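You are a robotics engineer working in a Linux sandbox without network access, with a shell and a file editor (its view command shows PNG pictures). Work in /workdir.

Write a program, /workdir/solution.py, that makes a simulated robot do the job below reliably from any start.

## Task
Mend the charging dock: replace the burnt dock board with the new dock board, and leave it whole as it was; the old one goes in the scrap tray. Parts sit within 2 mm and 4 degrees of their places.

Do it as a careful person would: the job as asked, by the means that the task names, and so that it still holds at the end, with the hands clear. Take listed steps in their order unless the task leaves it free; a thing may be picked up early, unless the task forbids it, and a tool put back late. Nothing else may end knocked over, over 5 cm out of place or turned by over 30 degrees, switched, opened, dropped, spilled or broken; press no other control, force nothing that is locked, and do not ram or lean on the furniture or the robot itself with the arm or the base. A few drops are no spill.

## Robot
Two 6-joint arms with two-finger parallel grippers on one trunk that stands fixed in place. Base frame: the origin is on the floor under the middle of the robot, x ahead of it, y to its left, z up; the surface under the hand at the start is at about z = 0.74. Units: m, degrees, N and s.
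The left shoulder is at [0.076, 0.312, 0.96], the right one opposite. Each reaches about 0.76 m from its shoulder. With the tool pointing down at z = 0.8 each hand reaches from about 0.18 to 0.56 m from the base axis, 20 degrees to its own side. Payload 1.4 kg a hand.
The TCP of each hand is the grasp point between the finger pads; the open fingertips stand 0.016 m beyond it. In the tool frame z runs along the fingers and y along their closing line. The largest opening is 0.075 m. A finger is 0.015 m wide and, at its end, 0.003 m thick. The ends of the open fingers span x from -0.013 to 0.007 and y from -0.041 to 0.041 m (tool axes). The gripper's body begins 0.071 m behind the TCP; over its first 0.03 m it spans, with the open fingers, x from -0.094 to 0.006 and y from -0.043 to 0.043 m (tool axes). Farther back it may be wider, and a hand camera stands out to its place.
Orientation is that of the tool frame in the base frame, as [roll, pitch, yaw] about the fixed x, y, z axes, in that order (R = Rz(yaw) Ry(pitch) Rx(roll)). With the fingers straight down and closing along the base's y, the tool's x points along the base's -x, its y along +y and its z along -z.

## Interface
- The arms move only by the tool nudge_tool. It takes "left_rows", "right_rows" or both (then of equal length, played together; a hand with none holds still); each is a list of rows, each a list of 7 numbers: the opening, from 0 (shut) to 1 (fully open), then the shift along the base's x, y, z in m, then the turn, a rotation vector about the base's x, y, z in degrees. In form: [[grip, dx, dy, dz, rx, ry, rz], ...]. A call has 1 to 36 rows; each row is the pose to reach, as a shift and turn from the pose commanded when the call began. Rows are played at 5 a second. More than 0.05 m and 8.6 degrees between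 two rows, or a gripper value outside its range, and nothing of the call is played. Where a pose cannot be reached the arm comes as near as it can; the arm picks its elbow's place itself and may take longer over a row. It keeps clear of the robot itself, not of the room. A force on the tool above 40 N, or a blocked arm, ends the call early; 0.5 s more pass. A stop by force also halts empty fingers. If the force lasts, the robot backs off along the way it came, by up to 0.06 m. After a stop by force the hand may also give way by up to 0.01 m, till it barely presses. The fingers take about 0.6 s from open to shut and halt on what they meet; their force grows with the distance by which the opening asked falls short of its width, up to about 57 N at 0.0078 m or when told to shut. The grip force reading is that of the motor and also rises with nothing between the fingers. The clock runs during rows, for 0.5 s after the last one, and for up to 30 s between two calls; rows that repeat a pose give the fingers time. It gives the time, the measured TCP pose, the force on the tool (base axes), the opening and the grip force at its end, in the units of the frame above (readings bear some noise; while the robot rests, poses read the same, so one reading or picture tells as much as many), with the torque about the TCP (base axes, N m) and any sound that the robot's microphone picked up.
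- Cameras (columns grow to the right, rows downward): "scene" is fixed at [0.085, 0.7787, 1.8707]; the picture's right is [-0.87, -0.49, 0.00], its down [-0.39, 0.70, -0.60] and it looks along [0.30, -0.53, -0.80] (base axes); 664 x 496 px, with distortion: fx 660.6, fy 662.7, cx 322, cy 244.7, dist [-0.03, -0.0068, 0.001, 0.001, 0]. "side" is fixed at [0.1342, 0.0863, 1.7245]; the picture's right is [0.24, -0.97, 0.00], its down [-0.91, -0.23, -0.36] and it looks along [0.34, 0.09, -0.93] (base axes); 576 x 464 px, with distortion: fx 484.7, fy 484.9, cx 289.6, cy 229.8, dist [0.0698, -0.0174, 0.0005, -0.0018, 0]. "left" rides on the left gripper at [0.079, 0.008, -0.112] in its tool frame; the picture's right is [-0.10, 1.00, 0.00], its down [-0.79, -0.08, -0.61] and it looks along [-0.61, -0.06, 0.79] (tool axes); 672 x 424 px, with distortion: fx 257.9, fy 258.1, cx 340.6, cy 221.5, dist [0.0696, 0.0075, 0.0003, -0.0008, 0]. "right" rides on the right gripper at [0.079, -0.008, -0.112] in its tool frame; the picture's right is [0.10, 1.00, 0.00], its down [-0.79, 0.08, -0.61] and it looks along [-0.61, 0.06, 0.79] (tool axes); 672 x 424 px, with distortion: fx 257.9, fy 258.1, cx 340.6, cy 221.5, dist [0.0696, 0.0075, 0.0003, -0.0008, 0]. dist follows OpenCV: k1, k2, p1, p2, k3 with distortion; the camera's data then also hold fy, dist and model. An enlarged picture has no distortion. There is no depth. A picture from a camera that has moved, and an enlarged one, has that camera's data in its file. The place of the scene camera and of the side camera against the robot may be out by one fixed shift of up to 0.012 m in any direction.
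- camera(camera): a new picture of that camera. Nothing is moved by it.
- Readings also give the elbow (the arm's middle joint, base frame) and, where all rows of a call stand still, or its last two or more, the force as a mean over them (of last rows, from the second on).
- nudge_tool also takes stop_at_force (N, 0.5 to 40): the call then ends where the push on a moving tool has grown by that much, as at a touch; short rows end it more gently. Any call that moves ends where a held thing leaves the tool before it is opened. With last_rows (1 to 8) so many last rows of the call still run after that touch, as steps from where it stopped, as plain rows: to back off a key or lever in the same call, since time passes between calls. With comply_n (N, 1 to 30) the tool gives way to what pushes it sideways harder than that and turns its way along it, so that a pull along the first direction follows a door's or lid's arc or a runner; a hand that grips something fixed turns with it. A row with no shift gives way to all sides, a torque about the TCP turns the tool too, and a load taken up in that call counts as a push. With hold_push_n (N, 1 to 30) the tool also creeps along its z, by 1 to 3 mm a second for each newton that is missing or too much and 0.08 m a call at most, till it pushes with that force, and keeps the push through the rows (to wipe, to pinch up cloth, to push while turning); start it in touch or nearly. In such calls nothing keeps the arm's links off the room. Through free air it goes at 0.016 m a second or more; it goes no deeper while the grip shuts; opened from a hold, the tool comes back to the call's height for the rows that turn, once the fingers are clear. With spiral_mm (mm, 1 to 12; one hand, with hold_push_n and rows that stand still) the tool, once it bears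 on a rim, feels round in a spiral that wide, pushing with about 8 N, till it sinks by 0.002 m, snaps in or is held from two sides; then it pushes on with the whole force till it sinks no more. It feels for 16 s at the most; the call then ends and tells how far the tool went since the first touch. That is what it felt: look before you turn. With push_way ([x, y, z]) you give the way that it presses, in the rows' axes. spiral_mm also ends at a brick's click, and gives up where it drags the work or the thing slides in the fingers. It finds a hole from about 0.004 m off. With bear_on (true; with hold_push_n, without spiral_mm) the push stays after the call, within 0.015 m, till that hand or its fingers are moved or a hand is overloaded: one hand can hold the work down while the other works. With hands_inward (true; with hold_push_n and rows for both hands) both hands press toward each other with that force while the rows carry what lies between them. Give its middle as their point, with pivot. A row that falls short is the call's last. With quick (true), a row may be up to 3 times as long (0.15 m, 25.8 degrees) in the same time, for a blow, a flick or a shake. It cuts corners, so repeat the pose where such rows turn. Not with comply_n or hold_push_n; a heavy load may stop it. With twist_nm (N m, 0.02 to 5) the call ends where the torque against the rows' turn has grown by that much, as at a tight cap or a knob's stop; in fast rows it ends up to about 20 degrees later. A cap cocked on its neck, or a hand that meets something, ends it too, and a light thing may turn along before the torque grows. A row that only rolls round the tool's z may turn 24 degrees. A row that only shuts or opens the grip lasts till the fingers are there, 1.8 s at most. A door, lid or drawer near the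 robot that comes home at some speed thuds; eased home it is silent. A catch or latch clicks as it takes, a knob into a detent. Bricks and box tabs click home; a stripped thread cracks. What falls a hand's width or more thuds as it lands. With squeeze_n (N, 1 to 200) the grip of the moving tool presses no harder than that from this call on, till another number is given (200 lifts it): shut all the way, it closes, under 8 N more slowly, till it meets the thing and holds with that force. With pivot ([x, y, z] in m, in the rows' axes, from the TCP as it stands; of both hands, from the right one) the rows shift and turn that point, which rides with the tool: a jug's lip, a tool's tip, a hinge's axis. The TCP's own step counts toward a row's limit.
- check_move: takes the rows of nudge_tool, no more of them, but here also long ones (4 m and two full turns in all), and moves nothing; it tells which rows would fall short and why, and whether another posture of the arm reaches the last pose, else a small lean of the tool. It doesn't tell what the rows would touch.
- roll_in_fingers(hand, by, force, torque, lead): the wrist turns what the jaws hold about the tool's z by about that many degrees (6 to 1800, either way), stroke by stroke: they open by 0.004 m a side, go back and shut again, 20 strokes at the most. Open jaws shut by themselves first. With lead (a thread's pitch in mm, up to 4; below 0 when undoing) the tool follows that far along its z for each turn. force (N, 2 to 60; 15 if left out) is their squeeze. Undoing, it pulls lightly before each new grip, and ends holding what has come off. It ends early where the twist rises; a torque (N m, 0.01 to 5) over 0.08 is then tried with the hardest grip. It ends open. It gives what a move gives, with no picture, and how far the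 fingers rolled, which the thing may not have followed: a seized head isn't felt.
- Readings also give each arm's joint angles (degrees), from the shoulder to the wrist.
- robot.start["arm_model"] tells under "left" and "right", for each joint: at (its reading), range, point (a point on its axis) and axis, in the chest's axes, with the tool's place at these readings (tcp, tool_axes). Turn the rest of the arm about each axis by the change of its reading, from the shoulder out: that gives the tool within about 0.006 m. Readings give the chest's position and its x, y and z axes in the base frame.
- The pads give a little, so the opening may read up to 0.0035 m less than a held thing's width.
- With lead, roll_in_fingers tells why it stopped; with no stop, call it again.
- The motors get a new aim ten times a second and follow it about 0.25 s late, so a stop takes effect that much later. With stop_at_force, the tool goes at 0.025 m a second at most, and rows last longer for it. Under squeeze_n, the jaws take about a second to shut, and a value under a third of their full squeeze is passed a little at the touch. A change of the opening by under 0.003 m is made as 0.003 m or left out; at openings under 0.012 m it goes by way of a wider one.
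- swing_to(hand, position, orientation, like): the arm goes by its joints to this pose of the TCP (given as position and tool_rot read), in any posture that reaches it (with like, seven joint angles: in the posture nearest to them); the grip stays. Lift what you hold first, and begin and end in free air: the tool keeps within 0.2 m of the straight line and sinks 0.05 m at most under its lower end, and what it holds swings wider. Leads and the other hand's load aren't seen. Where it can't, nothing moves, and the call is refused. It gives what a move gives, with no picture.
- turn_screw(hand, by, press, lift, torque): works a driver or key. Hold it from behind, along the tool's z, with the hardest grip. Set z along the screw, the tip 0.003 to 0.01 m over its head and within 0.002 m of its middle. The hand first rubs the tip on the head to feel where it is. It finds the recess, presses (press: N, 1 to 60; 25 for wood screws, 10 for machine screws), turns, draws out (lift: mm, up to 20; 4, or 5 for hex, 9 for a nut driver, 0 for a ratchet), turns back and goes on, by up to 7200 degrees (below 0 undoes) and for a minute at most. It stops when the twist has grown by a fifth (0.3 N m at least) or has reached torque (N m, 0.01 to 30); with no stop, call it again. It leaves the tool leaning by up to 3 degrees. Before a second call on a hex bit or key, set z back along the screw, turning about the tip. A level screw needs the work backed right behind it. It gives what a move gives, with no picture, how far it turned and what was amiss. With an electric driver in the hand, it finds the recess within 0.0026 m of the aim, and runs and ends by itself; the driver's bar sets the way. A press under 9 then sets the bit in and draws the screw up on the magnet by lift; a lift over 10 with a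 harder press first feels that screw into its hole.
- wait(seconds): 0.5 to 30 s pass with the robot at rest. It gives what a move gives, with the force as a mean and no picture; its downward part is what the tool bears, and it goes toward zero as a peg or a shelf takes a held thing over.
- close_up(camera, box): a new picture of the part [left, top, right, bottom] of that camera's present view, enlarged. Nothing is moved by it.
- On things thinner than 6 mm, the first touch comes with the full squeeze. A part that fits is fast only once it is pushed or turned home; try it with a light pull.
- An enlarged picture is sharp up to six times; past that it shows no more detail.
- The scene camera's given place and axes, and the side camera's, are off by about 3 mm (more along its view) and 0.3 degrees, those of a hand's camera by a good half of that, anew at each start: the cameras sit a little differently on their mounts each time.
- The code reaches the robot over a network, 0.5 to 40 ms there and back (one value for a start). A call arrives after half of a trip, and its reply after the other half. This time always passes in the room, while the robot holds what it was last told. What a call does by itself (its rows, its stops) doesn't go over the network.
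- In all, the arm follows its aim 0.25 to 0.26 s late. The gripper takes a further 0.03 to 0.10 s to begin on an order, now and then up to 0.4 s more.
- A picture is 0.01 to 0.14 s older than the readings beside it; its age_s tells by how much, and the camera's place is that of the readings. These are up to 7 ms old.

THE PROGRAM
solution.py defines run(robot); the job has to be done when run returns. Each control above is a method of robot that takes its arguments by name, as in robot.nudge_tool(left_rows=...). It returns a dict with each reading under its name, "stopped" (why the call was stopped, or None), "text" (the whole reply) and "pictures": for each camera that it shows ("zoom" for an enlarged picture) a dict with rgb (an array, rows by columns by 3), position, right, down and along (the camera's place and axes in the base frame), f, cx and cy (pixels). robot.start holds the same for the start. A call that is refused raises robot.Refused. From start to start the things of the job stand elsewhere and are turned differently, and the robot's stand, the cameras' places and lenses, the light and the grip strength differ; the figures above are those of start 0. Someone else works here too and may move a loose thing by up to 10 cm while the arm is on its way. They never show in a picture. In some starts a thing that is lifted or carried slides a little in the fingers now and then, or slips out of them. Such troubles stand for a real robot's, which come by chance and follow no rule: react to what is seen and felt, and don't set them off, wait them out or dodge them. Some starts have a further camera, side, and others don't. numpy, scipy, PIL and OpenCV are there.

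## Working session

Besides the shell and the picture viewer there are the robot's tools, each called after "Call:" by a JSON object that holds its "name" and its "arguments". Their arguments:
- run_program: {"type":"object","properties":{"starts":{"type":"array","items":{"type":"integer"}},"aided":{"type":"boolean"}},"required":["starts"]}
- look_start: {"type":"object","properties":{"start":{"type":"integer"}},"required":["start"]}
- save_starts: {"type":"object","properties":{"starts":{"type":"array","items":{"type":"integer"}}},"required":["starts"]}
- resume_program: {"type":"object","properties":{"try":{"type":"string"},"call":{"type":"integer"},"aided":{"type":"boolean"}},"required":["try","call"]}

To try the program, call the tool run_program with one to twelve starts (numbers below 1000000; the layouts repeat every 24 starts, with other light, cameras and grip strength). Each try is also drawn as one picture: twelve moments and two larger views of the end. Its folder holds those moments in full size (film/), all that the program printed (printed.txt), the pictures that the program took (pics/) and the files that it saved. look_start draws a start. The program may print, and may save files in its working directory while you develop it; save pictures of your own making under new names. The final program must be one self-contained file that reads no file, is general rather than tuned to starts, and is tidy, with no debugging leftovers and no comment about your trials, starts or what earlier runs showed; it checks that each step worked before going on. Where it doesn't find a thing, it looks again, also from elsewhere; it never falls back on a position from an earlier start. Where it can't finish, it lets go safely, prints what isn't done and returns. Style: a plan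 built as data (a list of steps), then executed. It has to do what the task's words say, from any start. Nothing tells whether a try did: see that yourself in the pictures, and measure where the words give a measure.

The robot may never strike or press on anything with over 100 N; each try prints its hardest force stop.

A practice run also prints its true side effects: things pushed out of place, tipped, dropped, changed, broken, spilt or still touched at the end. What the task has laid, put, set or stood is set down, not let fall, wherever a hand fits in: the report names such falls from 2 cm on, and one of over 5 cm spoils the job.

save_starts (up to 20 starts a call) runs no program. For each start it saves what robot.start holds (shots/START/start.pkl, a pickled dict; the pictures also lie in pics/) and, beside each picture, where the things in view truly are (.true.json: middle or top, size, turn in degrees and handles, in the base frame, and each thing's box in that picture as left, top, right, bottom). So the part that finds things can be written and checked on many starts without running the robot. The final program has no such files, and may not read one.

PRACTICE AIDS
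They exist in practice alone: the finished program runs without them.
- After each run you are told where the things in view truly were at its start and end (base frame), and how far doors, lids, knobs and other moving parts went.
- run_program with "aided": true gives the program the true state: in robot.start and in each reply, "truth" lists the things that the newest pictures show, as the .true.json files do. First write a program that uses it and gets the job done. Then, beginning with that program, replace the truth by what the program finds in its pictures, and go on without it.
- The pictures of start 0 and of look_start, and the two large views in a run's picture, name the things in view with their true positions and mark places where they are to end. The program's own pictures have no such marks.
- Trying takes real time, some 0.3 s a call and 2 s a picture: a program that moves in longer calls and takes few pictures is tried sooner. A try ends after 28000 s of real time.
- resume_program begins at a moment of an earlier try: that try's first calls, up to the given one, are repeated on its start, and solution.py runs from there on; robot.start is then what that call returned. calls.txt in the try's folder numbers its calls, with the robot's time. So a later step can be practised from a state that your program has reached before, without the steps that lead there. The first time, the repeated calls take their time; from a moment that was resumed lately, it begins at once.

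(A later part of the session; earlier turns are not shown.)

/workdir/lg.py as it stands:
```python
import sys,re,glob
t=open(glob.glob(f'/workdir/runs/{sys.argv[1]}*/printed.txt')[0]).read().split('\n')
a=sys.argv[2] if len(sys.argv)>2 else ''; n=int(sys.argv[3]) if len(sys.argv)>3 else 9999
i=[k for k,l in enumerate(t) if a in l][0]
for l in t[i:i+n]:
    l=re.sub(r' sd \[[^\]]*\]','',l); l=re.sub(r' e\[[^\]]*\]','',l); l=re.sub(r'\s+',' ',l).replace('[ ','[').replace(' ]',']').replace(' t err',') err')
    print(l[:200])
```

View /workdir/runs/021_start0/film.png

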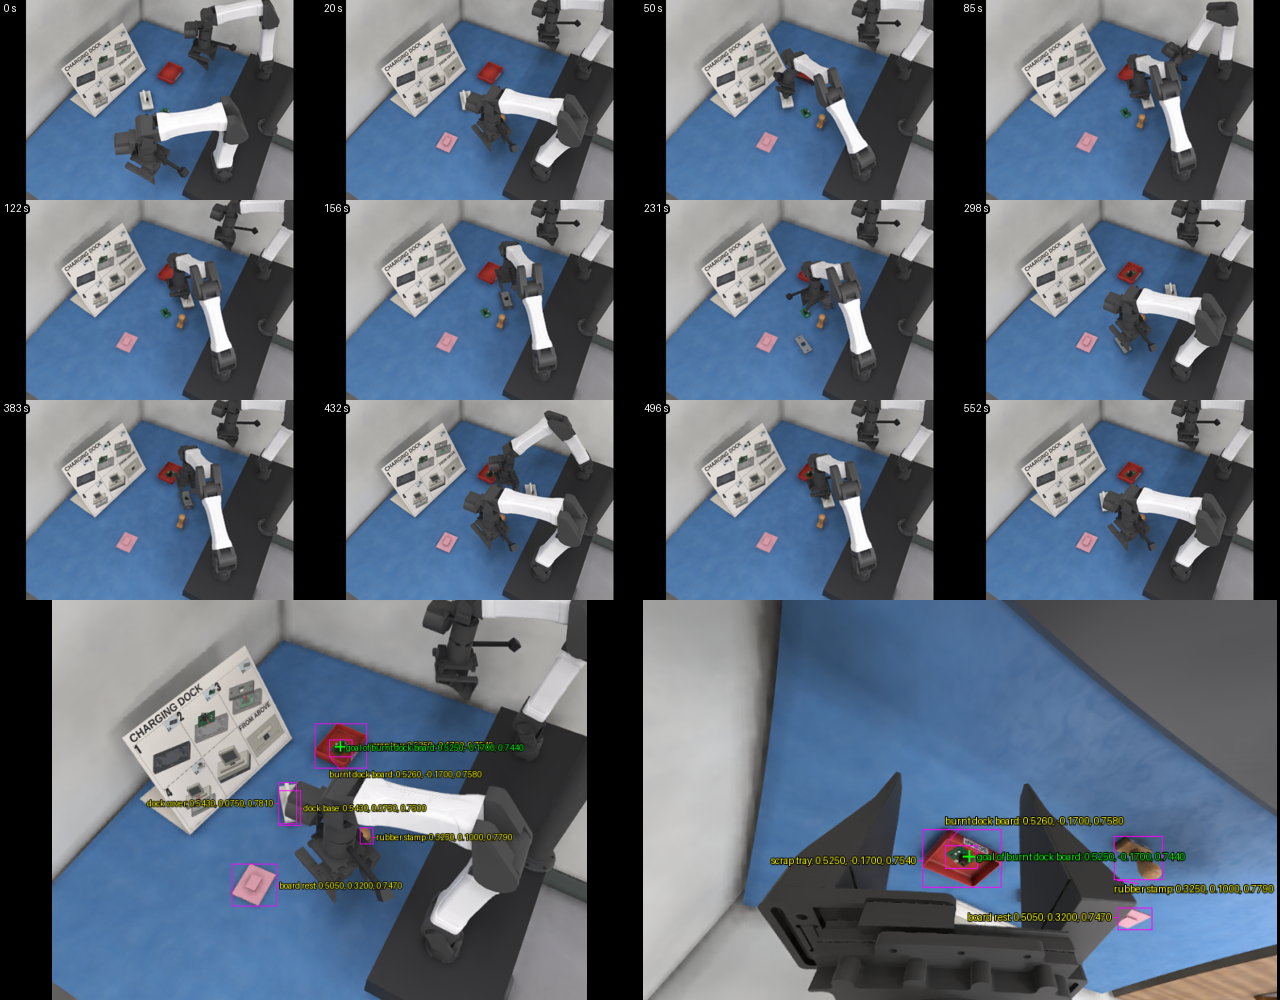

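```bash
cd /workdir; cat > sm.py <<'E'
import sys,re,glob
for d in sorted(glob.glob(f'/workdir/runs/{sys.argv[1]}*/')):
    print('=====',d)
    for l in open(d+'printed.txt'):
        if re.search(r'STEP|While|!!|WEIGH|TIP| NO |False|leg |lower |Traceback|Error|Not done|mended|^calls',l):
            l=re.sub(r' sd \[[^\]]*\]','',l); l=re.sub(r'\s+',' ',l).replace('[ ','[').replace(' ]',']')
            if len(sys.argv)>2 and re.search(r'STEP|leg |lower ',l): continue
            print(l[:170])
E
python3 sm.py 021
```

```text
===== /workdir/runs/021_start0/
STEP look over the table c0 t0 
STEP bring the dock within reach of both hands c22 t34 
 leg base left tilt 32 w56 goal 38 (360,-40,0.0 y-50.0 t0.0) t58 
 leg base left tilt 32 w56 goal 38 (360,-40,0.0 y-50.0 t0.0) t78 
 lower c47 base [-0.1 0. 0.5 -0.1 -0. -0.4] F[-0.2, 0.2, 0.9] 
STEP pull the cover off c51 t95 
TIP -0.17571446495927204 1.810086779833929 -3.232134340768321 
 !! 93 nudge_tool None ['heard: pop'] 
WEIGH [-0.3, -0.2] 
STEP set the cover aside c104 t180 
 leg cover left tilt 0 w56 goal 412 (260,-150,0.0 y-60.0 t0.0) t188 
 lower c115 cover [0.9 -0.7 2.1 0. -0.3 -0.2] F[-1.4, 2.2, 0.7] 
STEP set the weight aside c120 t201 
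 leg weight left tilt 0 w42 goal 1500 (340,250,0.0 y-30.0 t0.0) t205 
 leg weight left tilt 0 w42 goal 1517 (340,250,0.0 y-30.0 t0.0) t230 
 lower c142 weight [-0.7 -0. -1.7 -0.2 0.1 0.] F[-1.9, -1.1, 0.6] 
STEP put the burnt board in the scrap tray c146 t245 
 leg burnt board right tilt 0 w10 goal 23 (518,-165,4.0 y-108.0 t0.0) t250 
 leg burnt board right tilt 0 w10 goal 23 (518,-165,4.0 y-108.0 t0.0) t269 
 lower c167 burnt board [-0.3 -0.3 1. 0. -0. -0.1] F[2.0, 0.8, 5.2] 
STEP seat the new board c171 t281 
 leg new board left tilt 0 w16 goal 0 (358,-41,4.4 y-51.2 t0.0) t283 
 leg new board left tilt 0 w16 goal 0 (358,-41,4.4 y-51.1 t0.0) t301 
 lower c212 new board [-0.1 -0. -0.7 -0.2 -0.2 -0.1] F[-1.8, 0.5, 1.7] 
STEP seat the weight c218 t343 
 leg weight left tilt 0 w42 goal 0 (358,-41,11.4 y-51.0 t0.0) t345 
 !! 233 nudge_tool stopped in row 2 (left hand): the held thing left the tool; the commanded pose is now the measured one [] 
While trying to seat the weight: a move was stopped (stopped in row 2 (left hand): the held thing left the tool; the commanded pose is now the measured one) 
 leg weight left tilt 0 w42 goal 0 (358,-41,11.4 y-51.0 t0.0) t363 
 leg weight left tilt 0 w42 goal 0 (358,-41,11.4 y-51.0 t0.0) t376 
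 lower c269 weight [-0.5 -0.5 0.1 -0. 0.2 -0.] F[1.2, -0.8, 1.3] 
While trying to seat the weight: the weight is not in its seat 
 leg weight left tilt 0 w42 goal 0 (357,-41,11.4 y-51.1 t0.0) t411 
 leg weight left tilt 0 w42 goal 0 (357,-41,11.4 y-51.2 t0.0) t429 
 lower c308 weight [0. 0.2 0. 0.1 0.1 0.1] F[-0.1, 1.3, 1.0] 
While trying to seat the weight: the weight is not in its seat 
 leg weight right tilt 0 w42 goal 0 (358,-41,11.4 y-51.2 t0.0) t459 
 leg weight right tilt 0 w42 goal 0 (358,-41,11.4 y-51.2 t0.0) t477 
 lower c350 weight [-1.5 0.4 -0.6 0. 0.1 0.3] F[-0.7, -1.5, 2.8] 
STEP seat the cover c356 t505 
 leg cover right tilt 0 w56 goal 0 (356,-42,10.2 y-51.6 t0.0) t508 
 leg cover right tilt 0 w56 goal 0 (356,-42,10.2 y-51.5 t0.0) t522 
 see#135 c383 right base NO q0.40 s0.19 c0.41 inn [-1.4 -1. 1.2 0.1 0.2 0.1] (355,-43,0.0 y-51.5 t0.0) err [-8. 2.7 0.2] -0.5 tt0 
 lower c384 cover [-0.5 0.6 0. -0.1 0. 0.1] F[0.2, -0.2, 2.6] 
STEP press the cover home c390 t548 
 leg cover left tilt 0 w56 goal 0 (355,-44,11.1 y-51.5 t0.4) t550 
 !! 412 nudge_tool None ['heard: snap'] 
WEIGH [-3.9, -2.0] 
 lower c421 cover [-4.5 -0.4 0.2 -0.1 0.8 -0.1] F[-1.3, 0.4, 1.2] 
STEP put the dock back where it stood c425 t596 
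 leg base left tilt 32 w56 goal 12 (537,74,0.0 y-50.3 t0.0) t599 
 leg base left tilt 32 w56 goal 12 (537,74,0.0 y-50.3 t0.0) t618 
 lower c447 base [0.8 0. -0.3 0.2 -0.1 -0.1] F[0.2, -1.5, 0.0] 
STEP take the hands clear c451 t633 
The dock is mended, and the burnt board lies in the scrap tray. 
calls 452 pics 153 time 636 cpu 112 
===== /workdir/runs/021_start11/
STEP look over the table c0 t0 
STEP bring the dock within reach of both hands c22 t35 
STEP pull the cover off c24 t47 
TIP -0.08445498234980076 0.853565240506636 -3.0410899055962823 
 !! 71 nudge_tool None ['heard: pop'] 
WEIGH [-1.8, -0.3] 
STEP set the cover aside c82 t154 
 leg cover left tilt 0 w56 goal 1889 (280,230,0.0 y-90.0 t0.0) t160 
 lower c92 cover [-0.5 -1. -1.3 -0.1 0.1 0.1] F[-0.1, 0.2, 4.1] 
STEP set the weight aside c96 t172 
 leg weight left tilt 0 w42 goal 2557 (360,410,0.0 y-60.0 t0.0) t177 
 leg weight left tilt 0 w42 goal 2557 (360,410,0.0 y-60.0 t0.0) t198 
 lower c120 weight [-0.4 -1.4 -2.2 -0.3 -0.1 0.1] F[-1.8, -0.9, 3.3] 
STEP put the burnt board in the scrap tray c124 t213 
 leg burnt board left tilt 0 w10 goal None (440,-30,0.0 y60.0 t0.0) t222 
 leg burnt board left tilt 0 w10 goal None (440,-30,0.0 y60.0 t0.0) t250 
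 lower c146 burnt board [0.2 -0.9 1.8 -0.3 0.1 0.1] F[1.0, -0.1, 2.6] 
 leg burnt board right tilt 0 w16 goal 19 (532,-213,3.9 y-168.3 t0.0) t271 
 leg burnt board right tilt 0 w16 goal 7 (534,-212,3.9 y11.8 t0.0) t292 
 lower c176 burnt board [1.8 -0.1 0.7 0. -0.3 -0.] F[-3.1, 0.5, 2.5] 
STEP seat the new board c180 t304 
 leg new board left tilt 16 w10 goal None (440,-30,0.0 y60.0 t0.0) t307 
 leg new board left tilt 16 w10 goal None (440,-30,0.0 y60.0 t0.0) t328 
 lower c207 new board [1. -0.9 -1.7 -0.3 0.1 -0.1] F[-0.4, 0.3, 2.0] 
 leg new board left tilt 0 w10 goal 0 (444,149,4.4 y-69.0 t0.0) t340 
 leg new board left tilt 0 w10 goal 0 (444,149,4.4 y-69.0 t0.0) t357 
 !! 231 nudge_tool stopped in row 14 (left hand): the held thing left the tool; the commanded pose is now the measured one [] 
While trying to seat the new board: a move was stopped (stopped in row 14 (left hand): the held thing left the tool; the commanded pose is now the measured one) 
 leg new board left tilt 8 w10 goal 0 (444,149,4.4 y-69.0 t0.0) t369 
 leg new board left tilt 8 w10 goal 0 (443,149,4.4 y-69.0 t0.0) t384 
 lower c272 new board [0.3 -0.5 -0.3 0. -0. -0.] F[-0.2, 0.7, 3.0] 
STEP seat the weight c278 t410 
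 leg weight left tilt 0 w42 goal 0 (443,149,11.4 y-68.8 t0.0) t412 
 !! 292 nudge_tool stopped in row 4 (left hand): the held thing left the tool; the commanded pose is now the measured one [] 
While trying to seat the weight: a move was stopped (stopped in row 4 (left hand): the held thing left the tool; the commanded pose is now the measured one) 
 leg weight left tilt 0 w42 goal 0 (443,149,11.4 y-68.9 t0.0) t430 
 leg weight left tilt 0 w42 goal 0 (443,149,11.4 y-68.8 t0.0) t444 
 !! 314 nudge_tool stopped in row 7 (left hand): the held thing left the tool; the commanded pose is now the measured one [] 
While trying to seat the weight: a move was stopped (stopped in row 7 (left hand): the held thing left the tool; the commanded pose is now the measured one) 
 leg weight left tilt 0 w42 goal 0 (443,148,11.4 y-68.9 t0.0) t453 
 leg weight left tilt 0 w42 goal 0 (443,148,11.4 y-68.9 t0.0) t469 
 lower c351 weight [0.5 0.2 -0.6 0.1 -0.2 -0.] F[-0.1, -0.4, -0.8] 
STEP seat the cover c357 t496 
 leg cover left tilt 0 w56 goal 0 (443,148,10.2 y-69.1 t0.0) t500 
 leg cover left tilt 0 w56 goal 0 (443,148,10.2 y-69.1 t0.0) t514 
 see#133 c385 left base NO q0.38 s0.18 c0.42 inn [-0.8 0.8 -0.5 -0.1 -0.2 0.3] (443,148,0.0 y-69.0 t0.0) err [9.8 6.2 0.2] -0.0 tt0 
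 see#134 c390 left base NO q0.38 s0.19 c0.43 inn [-0.9 0.9 -0.4 -0.1 -0.2 0.3] (443,148,0.0 y-69.0 t0.0) err [9.8 6.2 0.2] -0.0 tt0 
 see#135 c395 left base NO q0.39 s0.19 c0.42 inn [-0.6 1.1 -0.8 -0.1 -0.1 0.2] (443,148,0.0 y-69.0 t0.0) err [9.8 6.2 0.2] -0.0 tt0 
 lower c396 cover [0.1 -0.4 1.6 0.3 -0.2 -0.1] F[-0.3, 0.4, 3.2] 
 see#136 c398 left base NO q0.37 s0.07 c0.40 inn [-0.1 0.3 -0.7 0.4 0.1 0.1] (443,148,0.0 y-69.0 t0.0) err [10.8 7.2 0.2] -0.0 tt0 
STEP press the cover home c402 t546 
 leg cover left tilt 0 w56 goal 0 (443,148,12.4 y-69.4 t0.2) t548 
 !! 421 nudge_tool None ['heard: snap'] 
WEIGH [-3.8, -3.7] 
 lower c432 cover [-0.5 1.9 0.8 0.6 0.2 -0.2] F[-1.3, 0.0, 0.3] 
STEP put the dock back where it stood c436 t589 
STEP take the hands clear c436 t589 
The dock is mended, and the burnt board lies in the scrap tray. 
calls 437 pics 144 time 591 cpu 108 
===== /workdir/runs/021_start4/
STEP look over the table c0 t0 
STEP bring the dock within reach of both hands c22 t35 
 leg base left tilt 0 w56 goal 126 (420,40,0.0 y-60.0 t0.0) t61 
 leg base left tilt 0 w56 goal 126 (420,40,0.0 y-60.0 t0.0) t81 
 lower c48 base [0.9 0.8 1. 0.3 -0.2 0.1] F[1.0, 0.3, 0.2] 
STEP pull the cover off c52 t94 
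TIP -0.7530831194411192 1.7941353238573026 -3.4950915718970976 
 !! 92 nudge_tool None ['heard: pop'] 
WEIGH [0.3, -0.9] 
STEP set the cover aside c103 t183 
 leg cover left tilt 0 w56 goal 1050 (300,-30,0.0 y-60.0 t0.0) t191 
 lower c114 cover [1.3 0.3 1.4 0. -0.3 -0.2] F[1.0, 0.8, 2.3] 
STEP set the weight aside c118 t202 
 leg weight right tilt 0 w42 goal 399 (360,-210,0.0 y-60.0 t0.0) t207 
 leg weight right tilt 0 w42 goal 399 (360,-210,0.0 y-60.0 t0.0) t232 
 lower c143 weight [-0.8 -1.4 -2.4 -0.4 -0. -0.] F[0.2, -0.6, 4.9] 
STEP put the burnt board in the scrap tray c147 t246 
 leg burnt board right tilt 0 w10 goal 1 (525,-114,4.2 y-78.1 t0.1) t250 
 leg burnt board right tilt 0 w10 goal 1 (525,-114,4.2 y-78.1 t0.1) t270 
 lower c171 burnt board [0. -0.2 -2. -0. 0.3 0.] F[1.1, -0.1, 4.3] 
STEP seat the new board c175 t282 
 leg new board left tilt 8 w10 goal 0 (422,44,4.4 y-59.2 t0.0) t285 
 leg new board left tilt 8 w10 goal 0 (422,43,4.4 y-59.2 t0.0) t306 
 lower c222 new board [0.1 0.8 -1. 0.2 -0.2 -0.] F[-0.8, -0.4, 1.5] 
STEP seat the weight c228 t340 
 leg weight right tilt 0 w42 goal 0 (421,44,11.4 y-59.6 t0.0) t343 
 leg weight right tilt 0 w42 goal 0 (421,44,11.4 y-59.5 t0.0) t359 
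 lower c259 weight [1.4 0.4 -0.8 0.1 -0.1 -0.3] F[-2.0, -0.5, 1.3] 
STEP seat the cover c266 t389 
 leg cover left tilt 0 w56 goal 0 (421,44,10.2 y-59.6 t0.0) t391 
 leg cover left tilt 0 w56 goal 0 (421,44,10.2 y-59.6 t0.0) t408 
 see#101 c294 left base NO q0.29 s0.19 c0.42 inn [0.1 -0. 0. -0.5 -0.3 0.1] (421,44,0.0 y-59.4 t0.0) err [-2.2 5.5 0.2] 0.6 tt0 
 lower c295 cover [-0.1 -0.8 1.4 -0.1 0.2 0.2] F[-1.8, 1.5, 2.1] 
 see#102 c297 left base NO q0.39 s0.08 c0.39 inn [-0. 0.1 -0.8 0.3 0.2 -0.2] (421,44,0.0 y-59.4 t0.0) err [-2.2 5.5 0.2] 1.6 tt0 
STEP press the cover home c301 t434 
 leg cover left tilt 0 w56 goal 0 (421,43,12.2 y-59.2 t0.6) t437 
 !! 324 nudge_tool None ['heard: snap'] 
WEIGH [-3.3, -3.7] 
 lower c334 cover [-0.5 0.3 0.6 -0.3 -0.1 0.3] F[1.8, -0.2, 1.7] 
STEP put the dock back where it stood c338 t481 
 leg base left tilt 0 w56 goal 12 (428,92,0.0 y-101.5 t0.0) t484 
 leg base left tilt 0 w56 goal 12 (428,92,0.0 y-101.5 t0.0) t500 
 lower c361 base [0.8 1.1 0.7 0.1 -0.1 -0.1] F[1.9, -0.6, 1.8] 
STEP take the hands clear c365 t514 
The dock is mended, and the burnt board lies in the scrap tray. 
calls 366 pics 119 time 515 cpu 89 
```

```bash
cd /workdir && python3 lg.py 021_start0 "STEP seat the weight" 95
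```

```text
STEP seat the weight c218 t343
 leg weight left tilt 0 w42 goal 0 (358,-41,11.4 y-51.0 t0.0) t345
 fingers c221 left (0.06,) -> 60.0 0.1N
 travel c222 left (340,250,75.4 y150.6 t179.7) err [-0.1 -0. -0.4]
 see#80 c223 left weight ok q0.73 s1.00 c0.94 inn [0.1 3. -1.7 0.6 -0.2 -0.3] (340,251,-0.0 y-29.7 t0.0) err [-8.3 4.9 -0.] 0.3 tt0 
 settle c225 left (340,250,56.8 y150.5) err [-0.2 -0.4 1.] 0.3 F[-0.1, 0.8, -0.9]
 see#81 c226 left weight ok q0.74 s1.00 c0.94 inn [-0.4 -1.2 0.3 0.1 0.3 -0.1] (340,251,-0.0 y-29.7 t0.0) err [-8.2 4.6 -0.] 0.3 tt0 
 settle c227 left (341,251,34.9 y150.4) err [0. 0.5 -0.8] 0.2 F[0.3, -0.5, -0.1]
 see#82 c228 left weight ok q0.69 s1.00 c0.93 inn [0.4 0. -0.2 0.3 0. -0.1] (340,250,-0.1 y-29.7 t0.1) err [-8.5 4.4 -0.1] 0.3 tt0 
 settle c229 left (339,250,17.1 y150.1) err [-1. -0.1 -0.6] 0.2 F[0.6, -0.3, 0.1]
 see#83 c230 left weight ok q0.67 s1.00 c0.90 inn [0.3 -0.9 -0. 0.1 0.1 -0.1] (339,250,-0.1 y-29.7 t0.0) err [-8.6 4.2 -0.1] 0.3 tt0 
 fingers c231 left (0.0, 200) -> 41.6 57.0N
 settle c232 left (340,251,27.6 y150.2) err [1.2 -0.1 0.9] 0.1 F[0.2, 0.2, -2.6]
 !! 233 nudge_tool stopped in row 2 (left hand): the held thing left the tool; the commanded pose is now the measured one []
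While trying to seat the weight: a move was stopped (stopped in row 2 (left hand): the held thing left the tool; the commanded pose is now the measured one)
 fingers c235 left (0.075,) -> 75.0 0.1N
 see#84 c236 left weight ok q0.75 s1.00 c0.94 inn [-0.1 1.4 -0.7 0.2 -0.2 0.4] (342,250,-0.7 y-29.2 t0.3) err [-7.4 4.4 -0.7] 0.8 tt0 
 travel c237 left (247,330,226.6 y154.9 t179.4) err [-2.9 0.3 -3.4]
 leg weight left tilt 0 w42 goal 0 (358,-41,11.4 y-51.0 t0.0) t363
 fingers c240 left (0.06,) -> 60.0 0.0N
 travel c241 left (342,251,73.0 y150.7 t179.7) err [-0.5 1.5 -2.1]
 see#87 c242 left weight ok q0.74 s1.00 c0.94 inn [0.2 -0.3 -0.1 -0. -0. -0.1] (342,250,-0.7 y-29.2 t0.3) err [-7.5 4.4 -0.7] 0.8 tt0 
 settle c244 left (342,250,53.7 y150.7) err [-0.1 -0.2 -1.4] 0.1 F[0.0, 1.0, -0.6]
 see#88 c245 left weight ok q0.74 s1.00 c0.94 inn [-0. -0.1 0.9 0.1 0.2 -0.] (342,250,-0.5 y-29.2 t0.2) err [-7.1 4.2 -0.5] 0.8 tt0 
 settle c246 left (342,250,35.8 y150.7) err [-0.2 -0.2 0.5] 0.3 F[-0.5, -0.1, -0.2]
 see#89 c247 left weight ok q0.70 s1.00 c0.93 inn [-0.3 0.2 0.1 0.1 0.2 0.] (342,250,-0.5 y-29.2 t0.2) err [-7. 4.3 -0.5] 0.8 tt0 
 settle c249 left (344,249,17.3 y150.8) err [1.3 -0.6 -0.] 0.3 F[0.7, 0.1, -0.8]
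 see#90 c250 left weight ok q0.64 s1.00 c0.90 inn [0. 0.1 0. 0. -0.2 0.2] (342,250,-0.5 y-29.2 t0.2) err [-7.1 4.4 -0.5] 0.8 tt0 
 fingers c251 left (0.0, 200) -> 41.6 57.1N
 settle c252 left (346,249,27.8 y150.7) err [1.6 -0.6 -0.5] 0.2 F[0.0, -0.8, -2.1]
 settle c253 left (345,250,40.6 y150.7) err [1.1 -0.1 0.3] 0.2 F[0.4, -0.3, -2.9]
 settle c254 left (344,250,55.4 y150.7) err [-0.6 0.4 -0.9] 0.2 F[0.0, -0.4, -2.7]
 see#91 c255 left weight ok q0.70 s0.83 c0.78 inn [-0.1 0.5 -0.2 -0.2 -0.2 0.1] (341,251,36.5 y-29.2 t0.4) err [-7.6 5.2 -0.5] 0.8 tt0 
 leg weight left tilt 0 w42 goal 0 (358,-41,11.4 y-51.0 t0.0) t376
 travel c256 left (371,-60,68.0 y128.9 t179.7) err [-1.3 -1.1 -0.4]
 see#92 c257 left weight ok q0.68 s0.82 c0.74 inn [-0.5 0.1 0.9 -0.1 0.6 -0.1] (369,-58,50.0 y-51.1 t0.9) err [-5.1 3.4 3.] -0.1 tt1 [19.5 -1.7 38.6 -0.5 0.7 -0.1]
 see#92 c257 left base ok q0.48 s0.48 c0.55 inn [-0.1 -0.1 2.6 0.5 -0.2 0.3] (358,-41,0.0 y-51.0 t0.0) err [-5.3 3.8 0.2] -0.0 tt0 
 settle c259 left (359,-43,64.3 y128.9) err [-0.7 0.5 0.9] 0.2 F[0.9, -1.4, -1.9]
 see#93 c260 left weight ok q0.74 s0.82 c0.77 inn [0. 0. 0. -0. 0.1 0.] (357,-41,46.3 y-51.1 t0.2) err [-4.9 4.3 0.3] -0.1 tt1 [-0.8 -0.2 34.9 -0. -0.2 -0.1]
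 see#93 c260 left base ok q0.52 s0.33 c0.50 inn [0.8 0.6 0.1 -0. -0.6 0.2] (358,-41,0.0 y-51.1 t0.0) err [-5.5 4.2 0.2] -0.1 tt0 
 settle c262 left (359,-43,55.7 y129.0) err [-0.7 -0.4 0.3] 0.3 F[0.1, -0.5, -2.0]
 see#94 c263 left weight ok q0.72 s0.82 c0.77 inn [0. 0. 0.1 0.1 0.1 0.] (357,-41,37.8 y-51.0 t0.2) err [-6.1 4.8 -0.2] -0.0 tt1 [-0.1 -0.7 26.4 0.1 -0.2 0.1]
 see#94 c263 left base ok q0.51 s0.35 c0.50 inn [-0.2 -0.3 -0.6 -0.5 -0.2 -0.1] (357,-41,0.0 y-51.1 t0.0) err [-5.5 4.4 0.2] -0.1 tt0 
 settle c267 left (360,-43,47.6 y128.9) err [0.6 -0.3 0.3] 0.0 F[1.3, -0.8, -2.2]
 see#95 c268 left weight ok q0.72 s0.82 c0.79 inn [-0. 0. 0. 0.1 -0. -0.] (358,-41,29.7 y-51.1 t0.1) err [-5.9 5.1 0.7] -0.1 tt0 [0.6 0.3 18.3 0.1 -0.1 0.]
 see#95 c268 left base ok q0.52 s0.36 c0.48 inn [0. 0.5 0.4 0.1 -0.3 0.1] (357,-41,0.0 y-51.2 t0.0) err [-5.6 4.5 0.2] -0.2 tt0 
 lower c269 weight [-0.5 -0.5 0.1 -0. 0.2 -0.] F[1.2, -0.8, 1.3]
 bear c270 left 4.2 F[1.0, -1.8, 4.9] [358.2 -42.5 768.7] w41.6
 see#96 c271 left weight ok q0.72 s0.74 c0.83 inn [-0.1 -0.1 0.2 -0.2 0.5 -0.] (356,-40,11.0 y-51.2 t0.5) err [-6.5 4.7 -0.] -0.2 tt0 [-0.8 -0.6 -0.5 -0.2 0.5 -0.1]
 see#96 c271 left base ok q0.55 s0.35 c0.49 inn [-0.1 -0.3 -1.1 0. -0.2 0.1] (357,-40,0.0 y-51.2 t0.0) err [-5.6 4.5 0.2] -0.2 tt0 
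 bear c272 left 0 F[1.2, -3.4, 3.6] [358.5 -42.3 770.4] w41.6
 fingers c273 left (0.06,) -> 59.6 0.0N
 settle c274 left (358,-41,65.8 y128.7) err [0.1 1.2 -2.7] 0.6 F[-1.2, 0.5, 0.0]
 see#97 c275 left base ok q0.57 s1.00 c0.93 inn [-0.8 0.1 0.5 0.1 0.4 -0.] (357,-41,0.0 y-51.1 t0.0) err [-5.6 4.4 0.2] -0.1 tt0 
 see#97 c275 left weight ok q0.72 s0.91 c0.86 inn [-0.1 -0.1 0.3 -0.4 0.5 0.] (357,-40,12.9 y-51.2 t0.9) err [-6.2 4.8 1.9] -0.2 tt0 [-0.7 -0.3 1.5 -0.6 0.7 -0.1]
While trying to seat the weight: the weight is not in its seat
 travel c277 left (252,333,228.5 y155.2 t179.8) err [1.7 2.6 -1.5]
 leg weight left tilt 0 w42 goal 0 (357,-41,11.4 y-51.1 t0.0) t411
 fingers c280 left (0.06,) -> 59.6 0.0N
 travel c281 left (359,-41,90.3 y129.0 t179.2) err [0.2 0.1 1.6]
 see#100 c282 left base ok q0.58 s1.00 c0.93 inn [0.7 -1.6 0.3 -0. 0. -0.3] (357,-41,0.0 y-51.2 t0.0) err [-5.5 4.4 0.2] -0.2 tt0 
 see#100 c282 left weight ok q0.70 s0.91 c0.86 inn [-0.1 -0. 0.3 0.1 0.3 -0.] (357,-40,13.0 y-51.2 t1.0) err [-6.1 4.8 2.] -0.2 tt0 [-0.8 -0.3 1.6 -0.6 0.8 -0.1]
 settle c284 left (359,-42,68.3 y128.8) err [1.1 -0.9 -0.5] 0.3 F[-1.8, 2.9, 0.4]
 see#101 c285 left base ok q0.58 s1.00 c0.93 inn [-1.1 0.4 -1.2 -0. 0.2 0.1] (357,-41,0.0 y-51.2 t0.0) err [-5.5 4.4 0.2] -0.2 tt0 
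 see#101 c285 left weight ok q0.73 s0.91 c0.86 inn [-0. 0. -0.1 0. -0.1 0.] (357,-40,13.0 y-51.2 t1.0) err [-6.2 4.8 2.] -0.2 tt0 [-0.8 -0.3 1.6 -0.6 0.8 -0.1]
 settle c287 left (359,-42,49.5 y128.7) err [0.8 -0.6 0.7] 0.3 F[0.4, -0.9, 0.4]
 see#102 c288 left base ok q0.53 s1.00 c0.88 inn [1. 1. 0.5 -0.1 -0.3 0.2] (357,-41,0.0 y-51.2 t0.0) err [-5.6 4.4 0.2] -0.2 tt0 
 see#102 c288 left weight ok q0.71 s0.92 c0.86 inn [0. 0. -0.1 -0.1 -0.2 0.1] (357,-40,13.0 y-51.2 t0.9) err [-6.2 4.8 2.] -0.2 tt0 [-0.7 -0.3 1.6 -0.6 0.7 -0.1]
 settle c289 left (356,-41,30.9 y128.6) err [-1.4 0.4 0.2] 0.3 F[0.0, -0.6, 0.0]
 see#103 c290 left weight ok q0.74 s0.91 c0.86 inn [0.2 0. -0.4 0.2 -0.3 0.1] (357,-40,12.9 y-51.2 t0.8) err [-6.2 4.8 1.9] -0.2 tt0 [-0.7 -0.3 1.5 -0.5 0.7 -0.1]
 fingers c291 left (0.0, 200) -> 41.6 57.3N
 settle c292 left (357,-40,39.1 y128.7) err [0.2 -0.6 -1.3] 0.2 F[0.8, -0.4, -2.7]
 settle c293 left (357,-40,50.6 y128.8) err [0.5 -0.1 -1.9] 0.0 F[-0.2, -0.3, -2.6]
 settle c294 left (355,-39,67.4 y128.7) err [-1.1 0.5 -1.1] 0.1 F[0.2, -0.3, -3.8]
 see#104 c295 left weight ok q0.75 s0.83 c0.80 inn [-0. -0.2 -0.4 0.1 -0.2 0.2] (355,-40,49.5 y-51.2 t0.7) err [-6.5 4.3 2.5] -0.2 tt0 [-1.9 -1. 38.1 -0.4 0.5 -0.]
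 leg weight left tilt 0 w42 goal 0 (357,-41,11.4 y-51.2 t0.0) t429
 travel c296 left (370,-56,68.6 y128.6 t179.4) err [0.9 -0.1 1.3]
 see#105 c297 left weight ok q0.66 s0.83 c0.74 inn [0.1 -0.1 -0.4 0.1 -0.3 0.1] (371,-56,50.4 y-51.2 t0.6) err [-6.1 2.6 2.4] -0.2 tt1 [20.8 0.5 39. 0.2 -0.5 -0.1]
 see#105 c297 left base ok q0.48 s0.40 c0.58 inn [1.3 -1.2 1.7 -0.3 -0. -0.2] (358,-41,0.0 y-51.3 t0.0) err [-5.4 4.1 0.2] -0.3 tt0 
 settle c298 left (357,-40,63.1 y128.8) err [-0.1 0.2 -0.6] 0.2 F[2.0, -2.0, -1.7]
 see#106 c299 left weight ok q0.75 s0.82 c0.75 inn [-0.1 0.1 0.3 -0.1 0.3 -0.1] (358,-41,45.0 y-51.1 t0.2) err [-5.4 5.5 -0.] -0.1 tt0 [-0.3 0.1 33.6 -0. 0.2 0.2]
 see#106 c299 left base ok q0.50 s0.31 c0.49 inn [-0.7 0. 0. 0. 0.1 0.2] (358,-41,0.0 y-51.2 t0.0) err [-5.4 4.2 0.2] -0.2 tt0 
 settle c301 left (357,-41,55.7 y128.6) err [-0.3 -0.7 0.3] 0.2 F[-3.3, 2.1, -2.0]
 see#107 c302 left weight ok q0.73 s0.82 c0.75 inn [-0.1 0.1 0.3 -0. 0.2 -0.] (357,-41,37.9 y-51.3 t0.1) err [-6.6 5.5 -0.1] -0.3 tt1 [0.3 -0.6 26.5 -0.1 0.1 -0.1]
 see#107 c302 left base ok q0.50 s0.35 c0.49 inn [-1.6 -0.1 -1. -0. 0.6 -0.1] (358,-41,0.0 y-51.2 t0.0) err [-5.3 4.1 0.2] -0.2 tt0 
 settle c306 left (358,-41,47.9 y128.8) err [1.1 -0.5 0.6] 0.2 F[2.8, -1.5, -1.8]
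 see#108 c307 left weight ok q0.71 s0.82 c0.78 inn [-0. -0. 0. 0.1 0.1 -0.] (359,-41,30.0 y-51.1 t0.1) err [-5.1 4.6 1.] -0.1 tt0 [1.1 0.6 18.6 0.1 -0.1 0.1]
 see#108 c307 left base ok q0.51 s0.35 c0.48 inn [1.1 0.5 0.8 0. -0.3 0.1] (358,-41,0.0 y-51.3 t0.0) err [-5.3 4.1 0.2] -0.3 tt0 
 lower c308 weight [0. 0.2 0. 0.1 0.1 0.1] F[-0.1, 1.3, 1.0]
 bear c309 left 4.2 F[-2.6, 3.1, 4.4] [357.8 -40.1 768.6] w41.6
 see#109 c310 left weight ok q0.74 s0.73 c0.83 inn [-0.1 -0.1 0.3 -0.2 0.4 -0.1] (358,-41,10.9 y-51.1 t0.6) err [-5.9 5.4 -1.1] -0.1 tt0 [-0.1 0.5 -0.5 -0.2 0.6 0.1]
 see#109 c310 left base ok q0.55 s0.33 c0.47 inn [0. 0.5 -1.2 -0. -0.1 0.1] (358,-41,0.0 y-51.3 t0.0) err [-5.3 4.2 0.2] -0.3 tt0 
 bear c311 left 0 F[-1.7, 0.7, -1.8] [357. -40.4 770.5] w41.6
 fingers c312 left (0.06,) -> 60.4 0.1N
 settle c313 left (358,-41,66.5 y128.6) err [0.1 -0.5 0.3] 0.2 F[0.9, -2.1, 0.2]
```

```bash
cd /workdir && python3 lg.py 021_start11 "STEP seat the new" 200 | grep -B7 -A9 "!!" | cut -c1-180
```

```text
 see#77 c223 left new board ok q0.71 s0.77 c0.63 inn [-1. -0.3 0.3 -0.1 -0.1 -0.1] (443,-30,-0.0 y59.8 t0.1) err [11.2 4.5 0.3] -0.2 tt0 
 fingers c224 left (0.0, 35) -> 9.0 31.3N
 settle c225 left (447,-30,34.6 y-120.1) err [0.9 0.9 1.1] 0.4 F[3.1, -2.6, -1.1]
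 settle c227 left (446,-31,45.7 y-120.2) err [-0.7 -0.7 0.2] 0.2 F[0.1, -0.3, -0.1]
 settle c229 left (446,-30,62.5 y-120.2) err [-0.3 0.6 1.1] 0.0 F[-0.8, 0.1, -0.7]
 see#78 c230 left new board ok q0.77 s0.66 c0.65 inn [-0.1 0.7 0.2 0.4 -0.4 0.1] (442,-29,39.3 y59.9 t0.5) err [10.4 4.2 0.6] -0.1 tt0 
 leg new board left tilt 0 w10 goal 0 (444,149,4.4 y-69.0 t0.0) t357
 !! 231 nudge_tool stopped in row 14 (left hand): the held thing left the tool; the commanded pose is now the measured one []
While trying to seat the new board: a move was stopped (stopped in row 14 (left hand): the held thing left the tool; the commanded pose is now the measured one)
 fingers c233 left (0.075,) -> 75.1 0.0N
 see#79 c234 left new board ok q0.56 s1.00 c0.79 inn [-4.6 -15.5 2.7 0.5 -1. 11.7] (488,46,1.1 y10.8 t1.6) err [11.4 14.2 1.4] -0.2 tt0 
 travel c235 left (248,329,232.3 y154.8 t179.6) err [-1.6 -1.4 2.3]
 leg new board left tilt 8 w10 goal 0 (444,149,4.4 y-69.0 t0.0) t369
 fingers c238 left (0.026000000000000002,) -> 26.4 0.0N
 travel c239 left (485,40,85.5 y-169.5 t171.1) err [-1.4 -0.6 0.6]
 see#82 c240 left new board ok q0.76 s1.00 c0.78 inn [0.3 -1.7 -3.4 -0.1 0.8 -0.3] (488,46,1.0 y11.1 t1.6) err [12.2 13.7 1.3] 0.1 tt0 
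 settle c242 left (488,39,65.4 y-169.2) err [0.2 -1.1 0.7] 0.1 F[3.3, -1.6, -0.5]
--
 settle c285 left (359,412,55.3 y120.9) err [0.1 0.3 -0.4] 0.1 F[0.7, 0.1, -0.8]
 see#97 c286 left weight ok q0.76 s1.00 c0.93 inn [0.5 0.1 0.3 0.1 0.1 -0.] (358,412,-0.1 y-59.1 t0.0) err [6.3 10. -0.1] -0.1 tt0 
 settle c287 left (359,412,36.6 y120.8) err [0.2 0.4 0.8] 0.2 F[-0.3, 0.4, 0.3]
 see#98 c288 left weight ok q0.75 s1.00 c0.89 inn [0.8 -0. -0.1 -0. 0.3 -0.1] (358,412,-0.1 y-59.1 t0.0) err [6.5 9.8 -0.1] -0.1 tt0 
 settle c289 left (359,411,17.1 y120.9) err [0.2 -0.4 -0.6] 0.1 F[0.7, -0.2, 0.0]
 see#99 c290 left weight ok q0.69 s1.00 c0.86 inn [1.2 -0. -0.1 -0. 0.1 -0.2] (359,412,-0.1 y-59.1 t0.0) err [6.5 9.7 -0.1] -0.1 tt0 
 fingers c291 left (0.0, 200) -> 41.8 52.6N
 !! 292 nudge_tool stopped in row 4 (left hand): the held thing left the tool; the commanded pose is now the measured one []
While trying to seat the weight: a move was stopped (stopped in row 4 (left hand): the held thing left the tool; the commanded pose is now the measured one)
 fingers c294 left (0.075,) -> 75.1 0.1N
 see#100 c295 left weight ok q0.77 s1.00 c0.93 inn [-2.5 -5.2 -0.1 0.2 -0.2 0.4] (357,413,0.1 y-58.8 t0.4) err [6.4 10.6 0.1] 0.2 tt0 
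 travel c296 left (246,329,223.8 y155.0 t179.6) err [-3.6 -0.7 -6.2]
 leg weight left tilt 0 w42 goal 0 (443,149,11.4 y-68.9 t0.0) t430
 fingers c299 left (0.06,) -> 60.0 0.1N
 travel c300 left (357,412,75.3 y121.7 t179.7) err [-0.5 0.3 -0.6]
 see#103 c301 left weight ok q0.76 s1.00 c0.93 inn [-0.7 0.8 -0.1 0. 0.1 0.1] (357,413,0.0 y-58.8 t0.4) err [6.4 10.6 0.] 0.2 tt0 
 settle c302 left (357,411,54.9 y121.1) err [-0.1 -1. -1.] 0.3 F[1.7, 0.1, 0.1]
--
 see#106 c307 left weight ok q0.68 s1.00 c0.86 inn [0.8 0.2 0.3 -0.1 0.2 -0.1] (358,412,-0.2 y-58.7 t0.5) err [6.9 9.9 -0.2] 0.3 tt0 
 fingers c308 left (0.0, 200) -> 41.8 53.1N
 settle c310 left (357,413,27.4 y121.4) err [-0. 0.7 0.5] 0.2 F[0.8, -0.2, -2.3]
 settle c311 left (357,411,39.1 y121.3) err [0.2 -0.7 0.2] 0.3 F[0.2, -0.1, -2.3]
 settle c312 left (358,413,55.4 y121.1) err [0.7 1.3 0.4] 0.4 F[0.2, -0.2, -1.8]
 see#107 c313 left weight ok q0.69 s0.82 c0.74 inn [-0.1 -1.1 0.4 0. 0.1 0.2] (358,413,38.6 y-58.6 t0.5) err [5.8 10.9 0.6] 0.4 tt0 
 leg weight left tilt 0 w42 goal 0 (443,149,11.4 y-68.8 t0.0) t444
 !! 314 nudge_tool stopped in row 7 (left hand): the held thing left the tool; the commanded pose is now the measured one []
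While trying to seat the weight: a move was stopped (stopped in row 7 (left hand): the held thing left the tool; the commanded pose is now the measured one)
 fingers c316 left (0.075,) -> 74.8 0.1N
 see#108 c317 left weight ok q0.76 s0.93 c0.85 inn [-34.4 17.4 -9.2 -0.6 -1.6 1.] (371,323,1.1 y-61.8 t3.0) err [11.6 -0.7 1.1] 0.2 tt0 
 travel c318 left (246,331,223.1 y154.9 t179.0) err [-3.6 1.3 -6.9]
 leg weight left tilt 0 w42 goal 0 (443,148,11.4 y-68.9 t0.0) t453
 fingers c321 left (0.06,) -> 59.7 0.0N
 travel c322 left (373,324,79.0 y118.2 t176.7) err [2.1 -1.7 2.2]
 see#111 c323 left weight ok q0.78 s1.00 c0.93 inn [0.1 2. 1.2 1. 0.6 -0.1] (371,323,1.1 y-61.8 t2.7) err [11.8 -0.9 1.1] 0.2 tt0 
 settle c324 left (371,324,56.7 y117.9) err [-0.1 -0.2 -0.2] 0.3 F[-0.9, 0.2, 0.6]
```

```bash
cd /workdir && python3 refit.py 021_start0 97 weight 3
```

```text
(np.float64(0.7261389555952366), np.float64(0.9176151644650846), 0.8597032993185436) [-0.14 -0.05  0.33 -0.41  0.52  0.  ] px/mm 2.877928710230932
(np.float64(0.7257522217218265), np.float64(1.0), 0.0) [-0.14 -0.05  0.32 -0.37  0.51  0.  ]
```

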